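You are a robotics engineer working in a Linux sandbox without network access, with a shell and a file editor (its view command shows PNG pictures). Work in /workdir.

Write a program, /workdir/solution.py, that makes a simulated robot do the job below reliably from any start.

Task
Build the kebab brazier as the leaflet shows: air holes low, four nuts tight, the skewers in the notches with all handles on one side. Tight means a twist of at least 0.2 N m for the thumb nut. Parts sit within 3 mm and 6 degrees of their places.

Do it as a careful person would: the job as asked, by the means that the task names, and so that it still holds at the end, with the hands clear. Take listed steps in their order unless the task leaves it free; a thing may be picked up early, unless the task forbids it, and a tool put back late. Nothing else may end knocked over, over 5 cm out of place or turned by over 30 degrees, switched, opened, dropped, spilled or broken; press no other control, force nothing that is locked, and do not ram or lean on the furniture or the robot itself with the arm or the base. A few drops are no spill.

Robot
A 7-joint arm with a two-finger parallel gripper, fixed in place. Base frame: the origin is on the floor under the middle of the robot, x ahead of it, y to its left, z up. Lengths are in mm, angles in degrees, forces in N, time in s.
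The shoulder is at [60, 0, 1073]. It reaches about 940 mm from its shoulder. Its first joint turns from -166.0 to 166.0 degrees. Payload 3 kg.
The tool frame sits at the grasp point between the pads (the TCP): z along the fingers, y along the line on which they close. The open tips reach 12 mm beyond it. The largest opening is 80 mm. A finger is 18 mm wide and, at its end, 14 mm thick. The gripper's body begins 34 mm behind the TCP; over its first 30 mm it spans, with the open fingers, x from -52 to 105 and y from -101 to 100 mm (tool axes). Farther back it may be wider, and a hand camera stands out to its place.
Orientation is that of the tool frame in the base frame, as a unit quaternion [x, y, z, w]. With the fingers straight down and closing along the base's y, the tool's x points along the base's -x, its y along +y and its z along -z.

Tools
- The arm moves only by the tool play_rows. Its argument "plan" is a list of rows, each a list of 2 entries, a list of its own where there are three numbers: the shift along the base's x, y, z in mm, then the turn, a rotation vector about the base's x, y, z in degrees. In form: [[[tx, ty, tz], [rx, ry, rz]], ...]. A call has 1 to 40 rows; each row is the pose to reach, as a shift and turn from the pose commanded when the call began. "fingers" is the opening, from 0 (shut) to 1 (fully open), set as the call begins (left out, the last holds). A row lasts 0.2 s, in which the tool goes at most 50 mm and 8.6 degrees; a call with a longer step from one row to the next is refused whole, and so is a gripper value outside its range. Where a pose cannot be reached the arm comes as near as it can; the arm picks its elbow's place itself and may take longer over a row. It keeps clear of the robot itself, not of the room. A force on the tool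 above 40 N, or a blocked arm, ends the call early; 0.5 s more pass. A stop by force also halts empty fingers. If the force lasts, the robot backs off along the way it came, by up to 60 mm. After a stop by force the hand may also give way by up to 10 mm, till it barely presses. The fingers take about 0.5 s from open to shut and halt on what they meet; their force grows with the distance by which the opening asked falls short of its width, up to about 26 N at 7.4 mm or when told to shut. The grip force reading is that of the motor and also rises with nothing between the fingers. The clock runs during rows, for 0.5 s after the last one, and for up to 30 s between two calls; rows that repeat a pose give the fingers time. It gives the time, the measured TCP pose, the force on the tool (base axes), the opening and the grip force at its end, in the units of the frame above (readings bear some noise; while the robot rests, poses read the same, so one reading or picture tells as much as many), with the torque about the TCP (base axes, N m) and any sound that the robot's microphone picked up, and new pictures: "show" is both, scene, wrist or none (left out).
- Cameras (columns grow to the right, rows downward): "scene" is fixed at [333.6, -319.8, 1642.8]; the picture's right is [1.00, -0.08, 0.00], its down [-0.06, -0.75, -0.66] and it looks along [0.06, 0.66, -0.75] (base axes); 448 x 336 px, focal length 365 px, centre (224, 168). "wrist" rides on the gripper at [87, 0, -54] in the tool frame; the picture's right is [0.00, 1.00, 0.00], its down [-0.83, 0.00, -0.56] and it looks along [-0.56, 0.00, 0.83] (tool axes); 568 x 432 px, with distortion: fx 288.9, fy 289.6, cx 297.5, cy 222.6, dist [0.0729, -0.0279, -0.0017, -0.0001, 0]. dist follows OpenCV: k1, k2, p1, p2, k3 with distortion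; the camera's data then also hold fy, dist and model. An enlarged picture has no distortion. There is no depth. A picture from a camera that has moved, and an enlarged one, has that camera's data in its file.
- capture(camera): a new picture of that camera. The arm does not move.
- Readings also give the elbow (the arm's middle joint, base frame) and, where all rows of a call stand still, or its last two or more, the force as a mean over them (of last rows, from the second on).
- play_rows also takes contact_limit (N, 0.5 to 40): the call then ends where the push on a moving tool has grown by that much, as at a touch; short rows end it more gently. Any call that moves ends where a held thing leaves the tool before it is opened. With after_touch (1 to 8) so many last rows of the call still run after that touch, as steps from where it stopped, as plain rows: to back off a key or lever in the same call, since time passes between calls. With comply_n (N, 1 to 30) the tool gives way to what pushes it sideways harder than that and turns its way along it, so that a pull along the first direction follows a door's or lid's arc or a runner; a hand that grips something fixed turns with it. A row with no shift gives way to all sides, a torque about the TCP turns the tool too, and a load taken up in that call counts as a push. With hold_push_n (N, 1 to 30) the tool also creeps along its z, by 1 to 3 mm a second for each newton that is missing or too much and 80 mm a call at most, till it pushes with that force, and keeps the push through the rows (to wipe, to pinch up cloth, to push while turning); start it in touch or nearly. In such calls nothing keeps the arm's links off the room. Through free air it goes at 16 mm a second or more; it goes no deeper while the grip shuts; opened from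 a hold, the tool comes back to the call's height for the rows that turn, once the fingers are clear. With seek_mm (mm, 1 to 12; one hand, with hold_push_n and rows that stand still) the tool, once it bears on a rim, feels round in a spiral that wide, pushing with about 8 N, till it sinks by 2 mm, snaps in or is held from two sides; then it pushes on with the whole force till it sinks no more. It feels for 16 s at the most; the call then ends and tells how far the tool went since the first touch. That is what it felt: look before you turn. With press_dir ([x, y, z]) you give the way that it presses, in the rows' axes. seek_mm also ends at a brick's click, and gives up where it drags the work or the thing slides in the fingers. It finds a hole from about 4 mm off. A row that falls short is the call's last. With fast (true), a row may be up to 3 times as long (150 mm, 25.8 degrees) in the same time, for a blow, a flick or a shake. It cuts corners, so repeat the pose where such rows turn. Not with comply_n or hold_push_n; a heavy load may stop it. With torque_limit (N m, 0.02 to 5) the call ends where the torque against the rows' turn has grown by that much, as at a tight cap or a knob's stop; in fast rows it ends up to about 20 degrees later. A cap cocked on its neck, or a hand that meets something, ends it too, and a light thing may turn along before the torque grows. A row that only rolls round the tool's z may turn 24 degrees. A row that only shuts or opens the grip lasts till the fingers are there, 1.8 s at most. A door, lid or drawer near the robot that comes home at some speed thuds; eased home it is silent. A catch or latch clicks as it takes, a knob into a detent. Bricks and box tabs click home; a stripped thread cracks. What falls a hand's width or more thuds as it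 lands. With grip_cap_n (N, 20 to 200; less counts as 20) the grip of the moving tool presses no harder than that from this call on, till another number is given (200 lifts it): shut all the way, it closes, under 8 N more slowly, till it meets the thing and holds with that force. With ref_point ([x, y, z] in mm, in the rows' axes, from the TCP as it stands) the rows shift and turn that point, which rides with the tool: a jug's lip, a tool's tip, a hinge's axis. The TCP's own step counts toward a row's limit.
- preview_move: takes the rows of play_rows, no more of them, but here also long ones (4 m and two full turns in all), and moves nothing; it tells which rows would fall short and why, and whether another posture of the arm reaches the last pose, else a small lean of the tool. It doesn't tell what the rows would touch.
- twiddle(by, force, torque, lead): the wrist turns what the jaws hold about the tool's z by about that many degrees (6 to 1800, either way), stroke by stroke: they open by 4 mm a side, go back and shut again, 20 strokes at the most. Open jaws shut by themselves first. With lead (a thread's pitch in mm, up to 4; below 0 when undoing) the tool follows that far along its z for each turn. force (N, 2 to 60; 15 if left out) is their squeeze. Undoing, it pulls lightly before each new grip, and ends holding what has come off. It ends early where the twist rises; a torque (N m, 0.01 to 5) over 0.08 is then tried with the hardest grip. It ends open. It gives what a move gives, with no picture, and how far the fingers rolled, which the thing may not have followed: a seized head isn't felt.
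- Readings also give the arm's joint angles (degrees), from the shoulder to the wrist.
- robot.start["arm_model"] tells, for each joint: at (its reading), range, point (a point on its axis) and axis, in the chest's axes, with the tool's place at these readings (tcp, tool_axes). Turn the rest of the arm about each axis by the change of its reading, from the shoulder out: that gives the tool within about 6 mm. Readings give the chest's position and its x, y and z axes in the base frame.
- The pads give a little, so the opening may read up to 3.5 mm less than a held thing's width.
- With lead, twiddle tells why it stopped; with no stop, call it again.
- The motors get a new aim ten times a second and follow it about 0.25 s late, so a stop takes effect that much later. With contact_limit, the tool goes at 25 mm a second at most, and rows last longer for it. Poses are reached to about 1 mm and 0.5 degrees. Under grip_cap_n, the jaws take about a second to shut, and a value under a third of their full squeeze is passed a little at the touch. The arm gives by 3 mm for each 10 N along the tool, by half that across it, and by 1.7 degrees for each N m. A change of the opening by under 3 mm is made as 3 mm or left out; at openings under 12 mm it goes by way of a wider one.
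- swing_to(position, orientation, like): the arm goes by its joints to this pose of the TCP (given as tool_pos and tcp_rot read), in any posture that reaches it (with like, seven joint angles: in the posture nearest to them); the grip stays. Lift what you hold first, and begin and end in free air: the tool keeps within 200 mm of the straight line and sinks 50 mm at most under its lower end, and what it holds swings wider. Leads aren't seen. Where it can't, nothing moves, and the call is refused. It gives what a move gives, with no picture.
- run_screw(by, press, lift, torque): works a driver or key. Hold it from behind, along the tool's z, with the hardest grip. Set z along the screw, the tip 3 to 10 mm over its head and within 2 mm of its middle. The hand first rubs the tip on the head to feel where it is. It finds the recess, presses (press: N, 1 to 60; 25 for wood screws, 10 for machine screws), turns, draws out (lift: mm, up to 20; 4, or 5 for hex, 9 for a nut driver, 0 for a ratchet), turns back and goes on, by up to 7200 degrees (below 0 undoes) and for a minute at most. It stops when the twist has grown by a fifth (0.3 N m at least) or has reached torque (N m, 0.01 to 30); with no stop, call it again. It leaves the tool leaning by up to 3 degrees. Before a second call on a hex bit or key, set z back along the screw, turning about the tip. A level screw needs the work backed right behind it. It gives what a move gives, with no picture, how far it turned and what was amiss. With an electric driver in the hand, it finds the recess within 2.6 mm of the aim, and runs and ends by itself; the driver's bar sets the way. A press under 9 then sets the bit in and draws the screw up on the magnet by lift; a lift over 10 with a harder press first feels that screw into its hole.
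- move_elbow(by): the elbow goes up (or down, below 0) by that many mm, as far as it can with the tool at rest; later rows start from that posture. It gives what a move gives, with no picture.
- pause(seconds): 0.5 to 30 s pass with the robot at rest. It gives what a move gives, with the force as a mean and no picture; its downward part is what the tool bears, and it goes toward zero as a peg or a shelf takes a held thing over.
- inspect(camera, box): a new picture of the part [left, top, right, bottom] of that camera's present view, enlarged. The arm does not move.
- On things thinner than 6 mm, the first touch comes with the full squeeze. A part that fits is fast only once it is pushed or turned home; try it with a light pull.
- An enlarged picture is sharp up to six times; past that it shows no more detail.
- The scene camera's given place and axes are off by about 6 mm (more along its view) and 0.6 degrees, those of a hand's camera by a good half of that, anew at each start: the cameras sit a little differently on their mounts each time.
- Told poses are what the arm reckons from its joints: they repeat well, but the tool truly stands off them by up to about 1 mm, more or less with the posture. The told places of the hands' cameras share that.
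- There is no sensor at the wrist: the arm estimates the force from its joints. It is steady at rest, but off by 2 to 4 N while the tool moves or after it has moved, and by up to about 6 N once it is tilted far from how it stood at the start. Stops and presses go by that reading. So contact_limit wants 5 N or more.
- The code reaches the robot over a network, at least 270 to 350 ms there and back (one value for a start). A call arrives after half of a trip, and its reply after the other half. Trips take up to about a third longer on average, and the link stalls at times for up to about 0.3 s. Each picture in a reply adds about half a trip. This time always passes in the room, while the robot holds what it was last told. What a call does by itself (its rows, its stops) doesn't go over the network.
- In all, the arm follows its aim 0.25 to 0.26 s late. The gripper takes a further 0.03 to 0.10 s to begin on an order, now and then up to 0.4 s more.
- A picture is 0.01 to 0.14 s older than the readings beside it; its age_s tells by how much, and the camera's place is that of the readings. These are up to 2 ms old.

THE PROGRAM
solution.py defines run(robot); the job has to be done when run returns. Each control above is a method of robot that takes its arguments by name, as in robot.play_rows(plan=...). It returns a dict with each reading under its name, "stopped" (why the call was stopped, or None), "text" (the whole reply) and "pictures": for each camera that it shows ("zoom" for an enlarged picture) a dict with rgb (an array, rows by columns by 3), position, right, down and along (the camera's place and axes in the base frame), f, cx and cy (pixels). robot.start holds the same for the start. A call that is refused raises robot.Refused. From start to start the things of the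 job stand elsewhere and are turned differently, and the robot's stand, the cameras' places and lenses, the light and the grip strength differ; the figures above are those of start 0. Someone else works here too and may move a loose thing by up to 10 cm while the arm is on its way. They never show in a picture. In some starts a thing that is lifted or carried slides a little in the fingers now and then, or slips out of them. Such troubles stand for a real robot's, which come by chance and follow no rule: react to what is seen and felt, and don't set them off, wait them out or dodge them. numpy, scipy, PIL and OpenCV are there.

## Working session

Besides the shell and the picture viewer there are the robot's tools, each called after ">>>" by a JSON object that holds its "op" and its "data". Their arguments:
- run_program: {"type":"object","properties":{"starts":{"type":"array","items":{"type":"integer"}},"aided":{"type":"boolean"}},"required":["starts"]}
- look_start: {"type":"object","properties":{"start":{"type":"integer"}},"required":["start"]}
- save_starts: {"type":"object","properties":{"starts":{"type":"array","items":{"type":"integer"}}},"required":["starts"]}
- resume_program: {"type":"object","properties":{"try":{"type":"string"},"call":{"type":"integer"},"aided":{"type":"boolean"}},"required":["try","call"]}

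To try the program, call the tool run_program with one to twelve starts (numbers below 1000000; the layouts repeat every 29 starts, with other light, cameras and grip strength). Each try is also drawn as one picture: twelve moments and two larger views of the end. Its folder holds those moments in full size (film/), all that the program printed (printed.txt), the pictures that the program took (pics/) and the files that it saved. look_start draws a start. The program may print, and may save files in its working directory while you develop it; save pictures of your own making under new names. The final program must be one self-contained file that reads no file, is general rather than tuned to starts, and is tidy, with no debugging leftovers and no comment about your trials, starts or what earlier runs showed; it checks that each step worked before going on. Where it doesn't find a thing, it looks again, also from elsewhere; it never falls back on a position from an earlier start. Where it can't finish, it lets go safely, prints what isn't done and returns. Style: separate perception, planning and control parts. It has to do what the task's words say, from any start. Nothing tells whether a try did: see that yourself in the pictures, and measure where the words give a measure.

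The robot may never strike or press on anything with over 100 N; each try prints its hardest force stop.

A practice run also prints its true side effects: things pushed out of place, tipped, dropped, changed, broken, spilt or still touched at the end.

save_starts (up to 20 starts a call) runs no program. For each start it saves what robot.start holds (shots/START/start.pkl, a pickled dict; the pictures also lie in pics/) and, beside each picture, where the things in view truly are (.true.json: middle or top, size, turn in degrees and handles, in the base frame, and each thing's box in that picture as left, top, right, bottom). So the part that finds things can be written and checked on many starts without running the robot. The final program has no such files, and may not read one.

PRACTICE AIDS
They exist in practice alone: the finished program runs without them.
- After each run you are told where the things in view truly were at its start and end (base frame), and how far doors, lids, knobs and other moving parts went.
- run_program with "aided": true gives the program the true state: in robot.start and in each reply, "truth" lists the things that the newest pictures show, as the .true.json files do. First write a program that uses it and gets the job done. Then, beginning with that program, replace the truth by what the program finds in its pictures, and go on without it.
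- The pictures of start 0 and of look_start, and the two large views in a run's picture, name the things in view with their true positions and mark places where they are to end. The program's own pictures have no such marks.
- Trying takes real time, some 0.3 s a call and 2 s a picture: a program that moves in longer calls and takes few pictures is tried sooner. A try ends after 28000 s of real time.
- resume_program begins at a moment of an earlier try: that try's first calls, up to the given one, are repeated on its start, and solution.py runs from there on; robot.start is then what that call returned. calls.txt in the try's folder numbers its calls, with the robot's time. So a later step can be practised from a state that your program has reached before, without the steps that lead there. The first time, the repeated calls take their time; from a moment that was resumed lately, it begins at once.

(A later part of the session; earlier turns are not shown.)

```bash
cd /workdir; for d in runs/048*; do echo == $d; grep "PLAN\|DRAG\|rub\|SETB\|FOUND\|LOST\|Error\|STOP" $d/out.txt | cut -c1-130; done
```

```text
== runs/048_start130
  58 PLAN #39 drag rail [-346. -236.    0.] -> [-413. -218.    0.] w0 x0 p0 r0>p0 r0 t0 cost 17 open 0 0
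  90   rub [18.1 67.6  0. ] [-2.8 -1.6  7.8] z 30.1 None
 115   FOUND rail [-414. -217.    9.] tilt 0 None ERR [ 0.4 -1.1 -0.2] yaw -0.3 tilt 0/0
 115 DRAGGED rail want [18.1 67.6  0. ] got [18.7 68.   0. ] turned -0 tilt 0
 115 PLAN #61 turn nut [ 273. -184.    0.] -> [ 213. -178.    9.] w26 x0 p45 r0>p-28 r0 t73 cost 45 open 46.0 39.0
 185   FOUND nut [ 207. -194.   13.] tilt 92 None 
 185 PLAN #95 drag nut [ 212. -182.   13.] -> [ 212. -137.   13.] w0 x26 p0 r0>p0 r0 t92 cost 53 open 0 0
 207 SETBACK the nut is not where it was
 231   FOUND nut [ 125. -184.   12.] tilt 73 None 
 285   FOUND long plate [ 278. -210.    1.] tilt 90 None ERR [-1.1 -0.8  0.1] yaw -0.3 tilt 90/90
 285   FOUND skewer [472. -65.   6.] tilt 2 None ERR [-1.3  1.6 -0.2] yaw 2.2 tilt 2/15
 285   FOUND nut [ 125. -183.   12.] tilt 73 None 
 285 NO DRAG long plate
 344   FOUND short plate [-509. -151.    1.] tilt 90 None ERR [ 1.3 -0.9  0.1] yaw -0.7 tilt 90/90
 344   FOUND grate [-337.  -89.   26.] tilt 0 None ERR [ 0.9 -1.5 -0.7] yaw 0.3 tilt 0/0
 344 PLAN #170 drag short plate [-509. -181.    1.] -> [-509. -111.    1.] w0 x0 p0 r0>p0 r0 t89 cost 126 open 0 0
 389   rub [70.  0.  0.] [-2.7  0.   6. ] z 14.6 None
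 413   FOUND short plate [-510.  -80.    1.] tilt 90 None ERR [ 0.5 -1.4  0.1] yaw -0.8 tilt 90/90
 413 DRAGGED short plate want [70.  0.  0.] got [70.2  0.5  0. ] turned -0 tilt 90
== runs/048_start131
  62 PLAN #39 drag rail [-296. -168.    0.] -> [-366. -168.    0.] w0 x0 p0 r0>p0 r0 t0 cost 17 open 0 0
  98   rub [-49.5  49.5   0. ] [ 4.6 -5.   5.9] z 29.7 None
 120   FOUND rail [-364. -167.    9.] tilt 0 None ERR [ 1.  -0.8 -0.8] yaw -0.1 tilt 0/0
 120 DRAGGED rail want [-49.5  49.5   0. ] got [-47.8  48.6   0. ] turned -0 tilt 0
 120 PLAN #61 turn nut [ 159. -181.    0.] -> [ 374. -203.    9.] w26 x-9 p45 r0>p-28 r0 t73 cost 50 open 46.0 39.0
 194   FOUND nut [ 361. -203.   12.] tilt 73 None 
 194 PLAN #95 drag nut [ 373. -203.    9.] -> [ 405. -171.    9.] w0 x28 p0 r0>p0 r0 t73 cost 40 open 0 0
 225   rub [45.  0.  0.] [-1.5  0.4  9.4] z 38.7 None
 252   FOUND nut [ 392. -180.   12.] tilt 73 None 
 252 DRAGGED nut want [45.  0.  0.] got [38.  -6.3  0. ] turned 0 tilt 73
 252 PLAN #117 drag nut [ 405. -181.    9.] -> [ 427. -142.    9.] w0 x28 p0 r0>p0 r0 t73 cost 38 open 0 0
 281   rub [43.5 11.6  0. ] [ 0.1 -1.7  0.6] z 34.3 None
 309   FOUND nut [ 401. -164.   12.] tilt 73 None 
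 309 DRAGGED nut want [43.5 11.6 -0. ] got [17.8  4.7 -0. ] turned -22 tilt 73
 369   FOUND long plate [ 253. -206.    1.] tilt 90 None ERR [-0.7 -1.1 -0.5] yaw -0.1 tilt 90/90
 369 NO DRAG long plate
 458   FOUND short plate [ 510. -213.    1.] tilt 90 None ERR [-0.5 -0.6 -0.5] yaw 0.1 tilt 90/90
 458 NO DRAG short plate
```

```bash
cd /workdir && ls && wc -l src/*.py && ls runs | tail -5
```

```text
dev
pics
runs
shots
solution.py
src
start0
tmp
    25 src/00_head.py
   191 src/10_geometry.py
    79 src/15_colours.py
   211 src/20_parts.py
   219 src/30_camera.py
    91 src/35_search.py
    74 src/40_calibration.py
   222 src/45_scene.py
   113 src/47_tracking.py
   199 src/48_fallen.py
    83 src/50_kinematics.py
    76 src/55_grips.py
   520 src/60_planner.py
   129 src/70_arm.py
    79 src/75_survey.py
   324 src/80_handler.py
   124 src/90_builder.py
  2759 total
045_start125
046_start127
047_start120
048_start130
048_start131
```

```bash
cd /workdir && cp -r src tmp/src_ctx13_start && cat src/60_planner.py
```

```text
# ----------------------------------------------------------------------------
# Planning: which thing to take, how, and by what way
# ----------------------------------------------------------------------------

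Hold = namedtuple("Hold", "frame tool opening cost")
Plan = namedtuple("Plan", "action thing grip pick place outcome cost")
SEAT, PARK, TURN, TOW, DRAG, TIGHTEN = "seat", "park", "turn", "tow", "drag", "tighten"
APPROACH = 40.0


def first(options):
    return next(filter(None, options), None)


def backed(tool, length):
    """Where the hand comes from on its way to a grip: from above, or along its fingers if it leans far over."""
    back = UP if lean_of(tool) < 47 else -tool[:3, 2]
    return pose(length * unit(back - (back @ tool[:3, 1]) * tool[:3, 1])) @ tool


def is_under(lower, upper):
    return np.linalg.norm((upper - lower)[:2, 3]) < 2


def swept(plan, *holds):
    """The room that the hand and the thing take up at some holds of a plan."""
    load = plan.thing.kind.solid.at(inverse(plan.grip.tool))
    return Solid.union((HAND_BODY + finger_solid(hold.opening) + load).at(backed(hold.tool, length))
                       for hold in holds for length in (0, APPROACH))


class Obstacles:
    """The table and the things on it."""

    HORIZON = 15.0

    def __init__(self, scene, *without):
        self.clouds = [np.ascontiguousarray(thing.skin.T) for thing in scene.things if thing not in without]
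        self.lows = np.array([cloud.min(1) for cloud in self.clouds]) - self.HORIZON
        self.highs = np.array([cloud.max(1) for cloud in self.clouds]) + self.HORIZON
        self.table = scene.table

    def gap(self, solid, with_table=True):
        corners = np.vstack(solid.corners())
        low, high = corners.min(0), corners.max(0)
        gaps = [self.HORIZON, low[2] - self.table if with_table else np.inf]
        for index in np.flatnonzero(np.all((self.lows < high) & (self.highs > low), axis=1)):
            cloud = self.clouds[index]
            near = np.all((cloud > low[:, None] - self.HORIZON) & (cloud < high[:, None] + self.HORIZON), axis=0)
            gaps.append(solid.gap(cloud[:, near]))
        return min(gaps)


class TableMap:
    """How far each spot lies from the nearest thing, and how far within the ground that is known to be table."""

    CELL = 4.0

    def __init__(self, scene, *without):
        self.table = scene.table
        self.origin = scene.ground.min(0) - 10 * self.CELL
        inside = np.zeros(((scene.ground.max(0) - self.origin) / self.CELL + 10).astype(int)[::-1], np.uint8)
        cv2.fillConvexPoly(inside, np.int32(self.cells(scene.ground)), 1)
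        free = np.ones_like(inside)
        taken = np.int32(self.cells(np.hstack(Obstacles(scene, *without).clouds).T))
        taken = taken[np.all((taken >= 0) & (taken < inside.shape[::-1]), axis=1)]
        free[taken[:, 1], taken[:, 0]] = 0
        self.rooms = cv2.distanceTransform(free, cv2.DIST_L2, 3) * self.CELL * inside
        self.depths = cv2.distanceTransform(inside, cv2.DIST_L2, 3) * self.CELL

    def cells(self, points):
        return (points[..., :2] - self.origin) / self.CELL

    def room(self, points):
        return sample(self.rooms, self.cells(points))

    def depth(self, points):
        return sample(self.depths, self.cells(points))

    def free_spots(self, stride):
        spots = np.argwhere(self.rooms[::stride, ::stride] > 15)[:, ::-1] * stride * self.CELL + self.origin
        return np.c_[spots, np.full(len(spots), self.table)]


class Planner:
    CRUISE = 135.0
    HANDLING = 6.0
    AWKWARD = 20.0
    TOW_LIMIT = 40.0
    LEANS = (0, 2.5, -2.5, 5, -5, 7.5, -7.5)
    PICK_SLACKS = (20.0, 15.0, 10.0)
    RELEASE_SLACKS = (13.0, 9.0)

    def __init__(self, kinematics, scene):
        self.kinematics = kinematics
        self.scene = scene

    def aloft(self, tool, load=NOTHING):
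        """The pose straight over another in which hand and load clear all that stands on the table."""
        solid = (HAND_BODY + finger_solid(40) + load).at(tool)
        return shift(z=self.scene.table + max(self.CRUISE, self.scene.top + 15) - lowest(solid)) @ tool

    def is_handy(self, tool):
        """Whether a pose is worth trying at all."""
        return (lean_of(tool) < 92 and roll_of(tool) < 42 and self.kinematics.slack(tool) > 0
                and lowest(HAND_BODY.at(tool)) > self.scene.table + 3)

    def strain(self, tool):
        """How near a pose takes the arm to its limits; None if beyond them."""
        joints = self.kinematics.solve(tool)
        if joints is None:
            return None
        return (3 * ramp(self.kinematics.leeway(joints), 3 * Kinematics.JOINT_MARGIN, 0).sum() + abs(joints[2]) / 15
                + 5 * ramp(self.kinematics.slack(tool), 15, 0))

    def try_hold(self, kind, frame, grip, obstacles, slacks):
        """The hand on a thing that lies at a pose, if it gets there and away again."""
        tool = frame @ grip.tool
        if not self.is_handy(tool):
            return None
        ready = backed(tool, APPROACH)
        body = obstacles.gap(Solid.union(HAND_BODY.at(each) for each in (tool, backed(tool, 25), shift(z=60) @ ready)))
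        if body < 3:
            return None
        way = [tool, backed(tool, 25), shift(z=30) @ ready]
        gaps = {slack: obstacles.gap(Solid.union(finger_solid(grip.width + slack).at(each) for each in way))
                for slack in slacks}
        slack = max(slacks, key=lambda each: min(gaps[each], each / 2) + each / 100)
        if gaps[slack] < 0.5 - grip.sink:
            return None
        load = kind.solid.at(inverse(grip.tool))
        tops = [self.aloft(each, load) for each in ([tool] if is_under(tool, ready) else [tool, ready])]
        body = min(body, *(obstacles.gap(HAND_BODY.at(top)) for top in tops))
        strains = [self.strain(each) for each in [tool] + tops] if body >= 3 else [None]
        if None in strains:
            return None
        cost = (max(strains) + 12 * ramp(body, 11, 3) ** 2 + 12 * ramp(gaps[slack], 4.5, 0.5) ** 2
                + 6 * ramp(lean_of(tool), 47, 90) + roll_of(tool) / 10)
        return Hold(frame, tool, grip.width + slack, cost)

    def hold(self, kind, frame, grip, obstacles, slacks, leans=(0,)):
        """The best hold on any of a thing's twins; a plate may lean a little in its slot."""
        best = None
        for lean, twin in product(leans, kind.twins(frame)):
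            leaning = twin @ turn(x=lean)
            if (best is None or best.cost > max(abs(lean), 0.5)) and (not lean or tilt_of(leaning) < 7.5):
                hold = self.try_hold(kind, leaning, grip, obstacles, slacks)
                if hold is not None and (best is None or hold.cost + abs(lean) < best.cost):
                    best = hold._replace(cost=hold.cost + abs(lean))
        return best

    def pick(self, thing, grip, obstacles):
        """The best hold on a thing as it lies. The jaws square up a rail on its side, or a plate that is pinched."""
        frame, roll = thing.pose, np.degrees(np.arctan2(thing.pose[2, 1], thing.pose[2, 2]))
        squaring = turn(x=90 * np.sign(roll) - roll)
        if thing.kind is RAIL and abs(roll) > 90:
            frame = frame @ about((0, 7 * np.sign(roll), 3), squaring)
        elif grip.sink and abs(abs(roll) - 90) < 14:
            frame = frame @ about((0, 0, 60 * (abs(roll) > 90)), squaring)
        slotted = thing.carrier is not None and thing.carrier.kind is RACK and tilt_of(frame) < 12
        hold = self.hold(thing.kind, frame, grip, obstacles, self.PICK_SLACKS, self.LEANS if slotted else (0,))
        doubt = (8 * sum(grip is failed for failed in thing.failed_grips)
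                 + 30 * (thing.kind is SKEWER and thing.fallen and grip.width > 10))
        return hold and hold._replace(cost=hold.cost + doubt)

    def righting(self, plate):
        """Grips and holds on a leaning plate that stand it up about its lower edge as the jaws close."""
        roll = np.degrees(np.arctan2(plate.pose[2, 1], plate.pose[2, 2]))
        if plate.kind not in PLATES or not 12 < abs(roll) < 75:
            return []
        around, rest, picks = Obstacles(self.scene), Obstacles(self.scene, plate), []
        for grip, way in product(RIGHTING_GRIPS, (0, 12, 24, 34)):
            frame = plate.pose @ turn(x=-np.clip(roll, -way, way))
            slack = min(2 * plate.kind.size[2] * np.sin(np.radians(way)) + 20, 76)
            hold = self.hold(plate.kind, frame, grip, around, [slack])
            closing = Solid.union(finger_solid(opening) for opening in spaced(0, slack, 13))
            if hold is not None and rest.gap(closing.at(hold.tool)) > 2:
                picks.append((grip, hold._replace(cost=hold.cost + way / 6)))
        return picks

    def direct(self, thing):
        """The best way to take a thing straight to a free seat, or None."""
        around, rest, best = Obstacles(self.scene), Obstacles(self.scene, thing), None
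        seats = self.free_seats(thing.kind, [other for other in self.scene.loose(thing.kind) if other is not thing])
        for grip in sorted(GRIPS[thing.kind], key=lambda each: each.cost):
            if best is not None and grip.cost + 2 >= best.cost:
                break
            pick = self.pick(thing, grip, around) if grip.exact else None
            for rank, seat in enumerate(seats if pick else ()):
                cost = grip.cost + pick.cost + 5 * rank
                if best is None or cost < best.cost:
                    place = self.hold(thing.kind, seat, grip, rest, self.RELEASE_SLACKS)
                    if place is not None and (best is None or cost + place.cost < best.cost):
                        outcome = Thing(thing.kind, place.frame, self.scene.base)
                        best = Plan(SEAT, thing, grip, pick, place, outcome, cost + place.cost)
        return best

    def free_seats(self, kind, waiting=()):
        """The seats that are still empty, those farthest from the waiting things first."""
        return sorted(self.scene.vacant(kind),
                      key=lambda seat: -min((distance(seat, thing.pose) for thing in waiting), default=0))

    def slack_nuts(self):
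        return [nut for nut in self.scene.of_kind(NUT) if nut.carrier is self.scene.base and not nut.tight]

    def is_open(self, step):
        return bool(self.scene.vacant(step) or step is NUT and self.slack_nuts())

    def first_open(self, last):
        """The first step up to another that is not done, or None."""
        return first(step for step in STEPS[:STEPS.index(last) + 1] if self.is_open(step))

    def next_move(self, step):
        """The next thing to do toward a step, or None if the arm can get at none of its things."""
        begun = len(self.scene.vacant(step)) < len(SEATS[step])
        loose = self.scene.loose(step)
        return (first(map(self.tightening, self.slack_nuts())) or self.tidying(step)
                or not begun and (self.clearing(step) or self.towing(step)) or self.seating(step)
                or first(map(self.aside, loose)) or self.towing(step)
                or first(self.unblocking(thing, last_resort=False) or self.dragging(thing) for thing in loose)
                or first(map(self.unblocking, loose)))

    def seating(self, step):
        """What to put in next: an easy thing, and one near the base before the work is in its way."""
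        return min(filter(None, map(self.direct, self.scene.loose(step))), default=None,
                   key=lambda plan: plan.cost + 50 * self.is_covered(plan.thing)
                   + distance(plan.thing.pose, self.scene.base.pose) / 25)

    def tightening(self, nut):
        hold = self.hold(NUT, nut.pose, GRIPS[NUT][0], Obstacles(self.scene, nut), self.RELEASE_SLACKS)
        return hold and Plan(TIGHTEN, nut, GRIPS[NUT][0], hold, hold, nut, hold.cost)

    def tidying(self, step):
        """A way to take up what has fallen: a thing of this step, or any that lies on the work."""
        inside = [thing for thing in self.scene.loose(*STEPS) if self.scene.is_over_base(thing)]
        strays = inside + [thing for thing in self.scene.loose(step) if thing.fallen and thing not in inside]
        return (first(thing.kind is step and self.direct(thing) or self.aside(thing) for thing in strays)
                or first(map(self.unblocking, inside)))

    def unblocking(self, thing, last_resort=True):
        """A way to set aside what keeps the hand from a thing; for a plate, as a last resort, the seated ones too."""
        near = [other for other in self.scene.of_kind(*STEPS)
                if other is not thing and other.solid.gap(thing.skin.T) < 110]
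        loose = [other for other in near if other.carrier is not self.scene.base]
        choices = [[other] for other in loose] + [loose] * (len(loose) > 1)
        if last_resort and thing.kind in PLATES:
            walls = [other for other in near if other not in loose and other.kind in PLATES]
            choices += [loose + [wall] for wall in walls] + [loose + walls] * (len(walls) > 1)
        for gone in choices:
            planner = self.supposing(gone)
            freed = planner.direct(thing) or planner.aside(thing) or last_resort and planner.dragging(thing)
            rooms = [swept(freed, freed.pick, freed.place), swept(freed, freed.pick)] if freed else []
            plan = first(self.aside(other, keep_clear=room) for room in rooms for other in gone
                         if room.gap(other.skin.T) < 6)
            if plan is not None:
                return plan
        return None

    def presses(self, thing):
        """Grips and holds with the tips of the shut fingers on a thing's middle."""
        around, picks = Obstacles(self.scene), []
        for yaw, pitch in product(range(0, 360, 20), (0, 15, -15, 30, -30, 42)):
            tool = downward(thing.centre + 70 * UP, yaw, pitch)
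            tool = pose(tool[:3, 3] - transform(tool, (-9 * np.sign(pitch), 0, 12))) @ tool
            for _ in range(8):
                tool = shift(z=1 - finger_solid(0).at(tool).gap(thing.skin.T)) @ tool
            grip = Grip(inverse(thing.pose) @ tool, 0, abs(pitch) / 5, False, 2.5)
            picks.append((grip, self.try_hold(thing.kind, thing.pose, grip, around, [0])))
        return sorted(((grip, pick) for grip, pick in picks if pick), key=lambda entry: entry[0].cost + entry[1].cost)

    def drags(self, thing):
        """The ways to slide a thing with the fingertips onto open table where the hand can take it, the short first."""
        chart, rest, picks = TableMap(self.scene, thing), Obstacles(self.scene, thing), self.presses(thing)
        lying = laid_down(self.scene, thing.kind, thing.pose)
        footprint, gliding = spread_out(transform(lying, thing.kind.skin), 30), thing.solid.at(shift(z=5))
        leeway = min(rest.gap(gliding, with_table=False) - 1, 2)
        for length, way in product((25, 45, 70, 100, 140, 190, 250), range(0, 360, 15)) if picks else ():
            pulls = [pose(step * heading(way)) for step in spaced(0, length, 12)]
< truncated lines 279-284 >
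...   onward = self.supposing([thing], [outcome]).prospect(outcome)
            for grip, pick in picks if onward < np.inf else ():
                holds = (self.try_hold(thing.kind, pull @ thing.pose, grip, rest, [0]) for pull in pulls[::-2])
                place = next(holds)
                if place and all(holds):
                    yield Plan(DRAG, thing, grip, pick, place, outcome, grip.cost + pick.cost + onward + length / 10)
                    break

    def dragging(self, thing):
        return min(islice(self.drags(thing), 8), default=None, key=lambda plan: plan.cost)

    def supposing(self, gone=(), added=()):
        return Planner(self.kinematics, self.scene.supposing(gone, added))

    def at_step(self, kind):
        """A planner for the time when the steps before one are done."""
        earlier = STEPS[:STEPS.index(kind)]
        return self.supposing(self.scene.loose(*earlier), [Thing(each, seat, self.scene.base) for each in earlier
                                                           for seat in self.free_seats(each)])

    def outlook(self, thing):
        """What it will cost to take a thing straight to its seat, as the last of its step."""
        others = [other for other in self.scene.loose(thing.kind) if other is not thing]
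        seats = self.free_seats(thing.kind, [thing])[:len(others)]
        seated = [Thing(thing.kind, seat, self.scene.base) for seat in seats]
        plan = self.at_step(thing.kind).supposing(others, seated).direct(thing)
        return np.inf if plan is None else plan.cost

    def prospect(self, thing, rank=np.inf):
        """The same, with halts below a rank on the way if need be."""
        cost = self.outlook(thing)
        plan = self.aside(thing, rank) if cost == np.inf and (thing.fallen or thing.carrier is None) else None
        return cost if plan is None else plan.cost + self.HANDLING

    def clearing(self, step):
        """A way to set aside a thing that the work of a step would hem in, or None."""
        later = STEPS[STEPS.index(step) + 1:]
        for thing in self.scene.loose(*later):
            if thing.carrier is None and self.scene.base.solid.gap(thing.skin.T) < 130:
                cost = self.outlook(thing)
                now = self.aside(thing) if cost > self.AWKWARD else None
                if now is not None and now.cost + self.HANDLING < cost:
                    then = self.at_step(later[0]).aside(thing)
                    if then is None or then.cost > now.cost + 4:
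                        return now
        return None

    def berths(self, thing, stance, count=14):
        """Some free spots on the table for a thing in a stance, the roomiest first."""
        chart = TableMap(self.scene, thing)
        spots = chart.free_spots(3)
        away = np.linalg.norm((spots - self.scene.base.centre)[:, :2], axis=1)
        radii = np.linalg.norm((spots - self.kinematics.shoulder)[:, :2], axis=1)
        appeal = (40 * ramp(away, 120, 240) - np.maximum(np.abs(radii - 590) - 110, 0)
                  - 50 * ramp(chart.depth(spots), 70, 0))
        footprint = spread_out(transform(stance, thing.kind.skin), 30)
        yaws = np.arange(0, 360 / min(thing.kind.folds, 4) if tilt_of(stance) < 1 else 360, 22.5)
        rooms = np.array([chart.room(spots[:, None] + transform(turn(z=yaw), footprint)).min(1) for yaw in yaws])
        worth = np.where(rooms > 14, np.minimum(rooms, 60) + appeal, -np.inf)
        for _ in range(count):
            way, spot = np.unravel_index(worth.argmax(), worth.shape)
            if np.isinf(worth[way, spot]):
                return
            yield level_pose(*spots[spot], yaws[way])
            alike, near = np.abs(wrap(yaws - yaws[way])) < 50, np.linalg.norm(spots - spots[spot], axis=1) < 50
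            worth[np.ix_(alike, near)] = -np.inf

    def sites(self, thing, stop, crowded=False):
        """The spots for a halt, the most promising first. In a crowded rack a plate may stand out over an end."""
        if stop.site is TABLE:
            return self.berths(thing, stop.release)
        if stop.site is WALLS:
            walls = [each for each in self.scene.riders(self.scene.base) if each.kind in PLATES]
            bearers = [self.scene.base] + walls
            spots = [level_pose(0, y, FLOOR + 60, yaw) for y, yaw in product((0, 12, -12), (0, 180)) if len(walls) == 4]
        else:
            room = (RACK.size[0] - np.ptp(transform(stop.release, thing.kind.skin)[:, 0])) / 2 - 5
            xs = [*(spaced(-room, room, 45) if room > 5 else [0]), *both(RACK.size[0] / 2 - 18) * crowded]
            bearers = [self.scene.rack]
            spots = [level_pose(x, SLOT_PITCH * slot, SLOT_FLOOR, yaw) for x, slot, yaw in product(xs, (-1, 0, 1), (0, 180))]
        others = Obstacles(self.scene, thing, *bearers)
        spots = [spot for spot in (bearers[0].pose @ spot for spot in spots)
                 if others.gap(thing.kind.solid.at(spot @ stop.release), with_table=False) > 6]
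        return sorted(spots, key=lambda spot: self.kinematics.radius(spot[:3, 3]))

    def aside(self, thing, rank=np.inf, keep_clear=NOTHING):
        """A way to set a thing down, turned over if need be, that brings it nearer to its seat; or None."""
        around = Obstacles(self.scene)
        picks = [(grip, self.pick(thing, grip, around)) for grip in GRIPS[thing.kind]] + self.righting(thing)
        picks = sorted(((grip, pick) for grip, pick in picks if pick), key=lambda entry: entry[0].cost + entry[1].cost)
        return first(self.halting(thing, picks, stop, keep_clear)
                     for stop in HALTS[thing.kind] if picks and stop.rank < rank)

    def halting(self, thing, picks, stop, keep_clear):
        """The best way to one kind of halt with one of some picks, or None."""
        kind, rest, best = thing.kind, Obstacles(self.scene, thing), None
        plain = stop is HALTS[kind][0] and stop.site is TABLE
        for spot in self.sites(thing, stop, keep_clear is not NOTHING and not stop.rank):
            if keep_clear.gap(transform(spot @ stop.rest, kind.skin).T) < 8:
                continue
            usable = [(grip, pick) for grip, pick in picks
                      if any(self.is_handy(twin @ grip.tool) for twin in kind.twins(spot @ stop.release))][:24]
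            places = [(grip, pick, self.hold(kind, spot @ stop.release, grip, rest, self.RELEASE_SLACKS))
                      for grip, pick in usable]
            ways = [(grip.cost + pick.cost + place.cost, grip, pick, place) for grip, pick, place in places if place]
            cost, grip, pick, place = min(ways, default=(np.inf, None, None, None), key=lambda way: way[0])
            if cost < (np.inf if best is None else best.cost):
                outcome = Thing(kind, place.frame if plain else spot @ stop.rest,
                                self.scene.rack if stop.site is SLOT else None)
                outcome.fallen = not plain
                onward = self.supposing([thing], [outcome]).prospect(outcome, stop.rank)
                if cost + onward < (np.inf if best is None else best.cost):
                    best = Plan(PARK if plain else TURN, thing, grip, pick, place, outcome, cost + onward)
                    if cost + onward < usable[0][0].cost + usable[0][1].cost + (6 if plain else 20 + 30 * stop.rank):
                        break
        return best

    def refuges(self, thing, tool):
        """Where a thing can be set down that is held with the tool at a pose on it, and the carrier there."""
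        kind, rack, obstacles = thing.kind, self.scene.rack, Obstacles(self.scene)
        grip = min(GRIPS[kind], key=lambda each: distance(each.tool, tool) + angle(each.tool, tool))._replace(tool=tool)
        was = Thing(kind, thing.stand)
        if is_slotted(was, rack):
            homes = [(rack.pose @ in_slot(kind, inverse(rack.pose) @ was.pose), SLOT)]
        else:
            homes = [] if self.scene.is_over_base(was) else [(was.pose, TABLE)]
        halts = ((spot @ stop.release, stop.site) for stop in HALTS[kind] for spot in self.sites(thing, stop))
        for frame, site in chain(homes, halts):
            leans = self.LEANS[:5] if site is SLOT else (0,)
            hold = self.hold(kind, frame, grip, obstacles, self.RELEASE_SLACKS, leans)
            if hold is not None:
                yield hold, rack if site is SLOT else None

    def towing(self, step):
        """A way to draw the rack nearer by one of its plates, if it stands too far or in the way; or None."""
        rack = self.scene.rack
        plates = [plate for plate in self.scene.riders(rack) if tilt_of(plate.pose) < 12]
        wanted = [thing for thing in self.scene.loose(step)
                  if rack.solid.gap(thing.skin.T) < 100 and self.prospect(thing) > (25 if thing in plates else 60)]
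        if not wanted:
            return None
        limit = self.TOW_LIMIT - distance(rack.pose, rack.home)
        inward = -rack.pose[:3, 1] * np.sign(rack.pose[:3, 1] @ (rack.centre - self.kinematics.shoulder))
        around, rest = Obstacles(self.scene), Obstacles(self.scene, rack, *plates)
        firm = Obstacles(self.scene, rack, *plates, *self.scene.loose(GRATE, RAIL))
        picks = [(plate, grip, self.pick(plate, grip, around)) for plate, grip in product(plates, TOW_GRIPS)]
        plans = []
        for length in np.arange(10, limit + 1, 5):
            pull = pose(inward * length)
            if firm.gap(rack.solid.at(pull), with_table=False) < 3:
                break
            moved = Thing(RACK, pull @ rack.pose)
            riders = {plate: Thing(plate.kind, pull @ plate.pose, moved) for plate in plates}
            planner = self.supposing([rack, *plates], [moved, *riders.values()])
            onward = max(planner.prospect(riders.get(thing, thing)) for thing in wanted)
            onward += length / 5 + 8 * (rest.gap(rack.solid.at(pull), with_table=False) < 3)
            for plate, grip, pick in picks if onward < np.inf else ():
                place = pick and self.try_hold(plate.kind, pull @ pick.frame, grip, rest, self.RELEASE_SLACKS)
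                if place:
                    lever = abs((plate.centre - rack.centre) @ rack.pose[:3, 0])
                    plans.append(Plan(TOW, plate, grip, pick, place, riders[plate],
                                      grip.cost + pick.cost + onward + lever / 3))
        return min(plans, default=None, key=lambda plan: plan.cost)

    def is_covered(self, thing):
        """Whether another thing lies over it."""
        over = Solid.union(thing.solid.grown(-2).at(shift(z=height)) for height in (12, 24, 36))
        return any(over.contains(other.skin).any() for other in self.scene.things
                   if other is not thing and other.kind not in (BASE, RACK, REST, LEAFLET)
                   and np.linalg.norm(other.centre - thing.centre) < 250)

    def route(self, joints, goal, load, opening):
        """The stops of a way through free air."""
        hand, obstacles = HAND_BODY + finger_solid(opening) + load, Obstacles(self.scene)
        start = self.kinematics.forward(joints)
        needed = min(10.0, obstacles.gap(hand.at(start)) - 2, obstacles.gap(hand.at(goal)) - 2)

        def is_free(stops):
            postures = [joints] + [self.kinematics.solve(stop) for stop in stops]
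            if any(posture is None for posture in postures):
                return False
            return all(obstacles.gap(hand.at(tool)) >= needed for before, after in zip(postures, postures[1:])
                       for tool in self.kinematics.way(before, after, 5))

        def drawn_in(tool, rise):
            inward = max(self.kinematics.radius(tool[:3, 3]) - 580, 0) * heading(self.kinematics.azimuth(tool[:3, 3]))
            return pose(rise * UP - inward) @ tool

        for stops in ([goal], [drawn_in(goal, 40), goal], [drawn_in(start, 40), goal],
                      *[[drawn_in(start, rise), drawn_in(goal, rise), goal] for rise in (40, 110, 190)]):
            if is_free(stops):
                return stops
        raise NoWay("there is no free way for the arm")

    def safe_line(self, start, end, width):
        """The corners of a line that keeps a load over bare table, well within its edges and off the other things."""
        chart = TableMap(self.scene)
        spots = np.vstack([end, start, chart.free_spots(12)])[:, :2]
        steps = spots[None] - spots[:, None]
        points = spots[:, None, None] + steps[:, :, None] * spaced(0.02, 0.98, 0.04)[:, None]
        radii = np.linalg.norm(points - self.kinematics.shoulder[:2], axis=-1)
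        risks = (1 + 6 * ramp(chart.depth(points), 80, 0) + 5 * ramp(chart.room(points) - width / 2, 35, 0)
                 + 8 * ramp(np.abs(radii - 560), 170, 230))
        onward = dijkstra(risks.mean(2) * np.linalg.norm(steps, axis=2) + 30, indices=0, return_predecessors=True)[1]
        line = [1]
        while line[-1]:
            line.append(onward[line[-1]])
        return spots[line]

    def low_way(self, joints, goal, load, opening):
        """Close-set poses that carry a load to a goal no higher than need be; None if there is no such way."""
        corners, last = np.vstack(load.corners()), self.kinematics.solve(goal)
        if last is None:
            return None
        middle, reach = corners.mean(0), np.linalg.norm(corners, axis=1).max()
        hand, obstacles = HAND_BODY + finger_solid(opening), Obstacles(self.scene)
        swaying = hand + load.grown(5 + reach / 16)
        start = self.kinematics.forward(joints)
        line = self.safe_line(transform(start, middle), transform(goal, middle), min(reach, 100))
        run = np.r_[0, np.cumsum(np.linalg.norm(np.diff(line, axis=0), axis=1))]
        way = []
        for share in spaced(0, 1, 1 / max(run[-1] / 20, np.abs(last - joints).max() / 4, 1)):
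            spot = np.array([*(np.interp(share * run[-1], run, column) for column in line.T), self.scene.table])
            tool = self.kinematics.forward(joints + share * (last - joints))
            tool = turn(z=self.kinematics.azimuth(spot) - self.kinematics.azimuth(transform(tool, middle))) @ tool
            tool = self.aloft(pose(spot - transform(tool, middle)) @ tool, load)
            if obstacles.gap((hand + load).at(tool)) < 8:
                return None
            while obstacles.gap(swaying.at(shift(z=-8) @ tool)) >= 12:
                tool = shift(z=-8) @ tool
            way.append(tool)
        heights = np.array([tool[2, 3] for tool in way])
        heights[[0, -1]] = np.maximum(heights[[0, -1]], (start[2, 3], goal[2, 3]))
        apart = np.abs(np.subtract.outer(*2 * [np.arange(len(way))]))
        eased = np.max(heights - 24 * np.maximum(apart - 1, 0), axis=1)
        way = [shift(z=height - tool[2, 3]) @ tool for tool, height in zip(way, eased)]
        return way if all(self.kinematics.solve(tool) is not None for tool in way[::3]) else None
```

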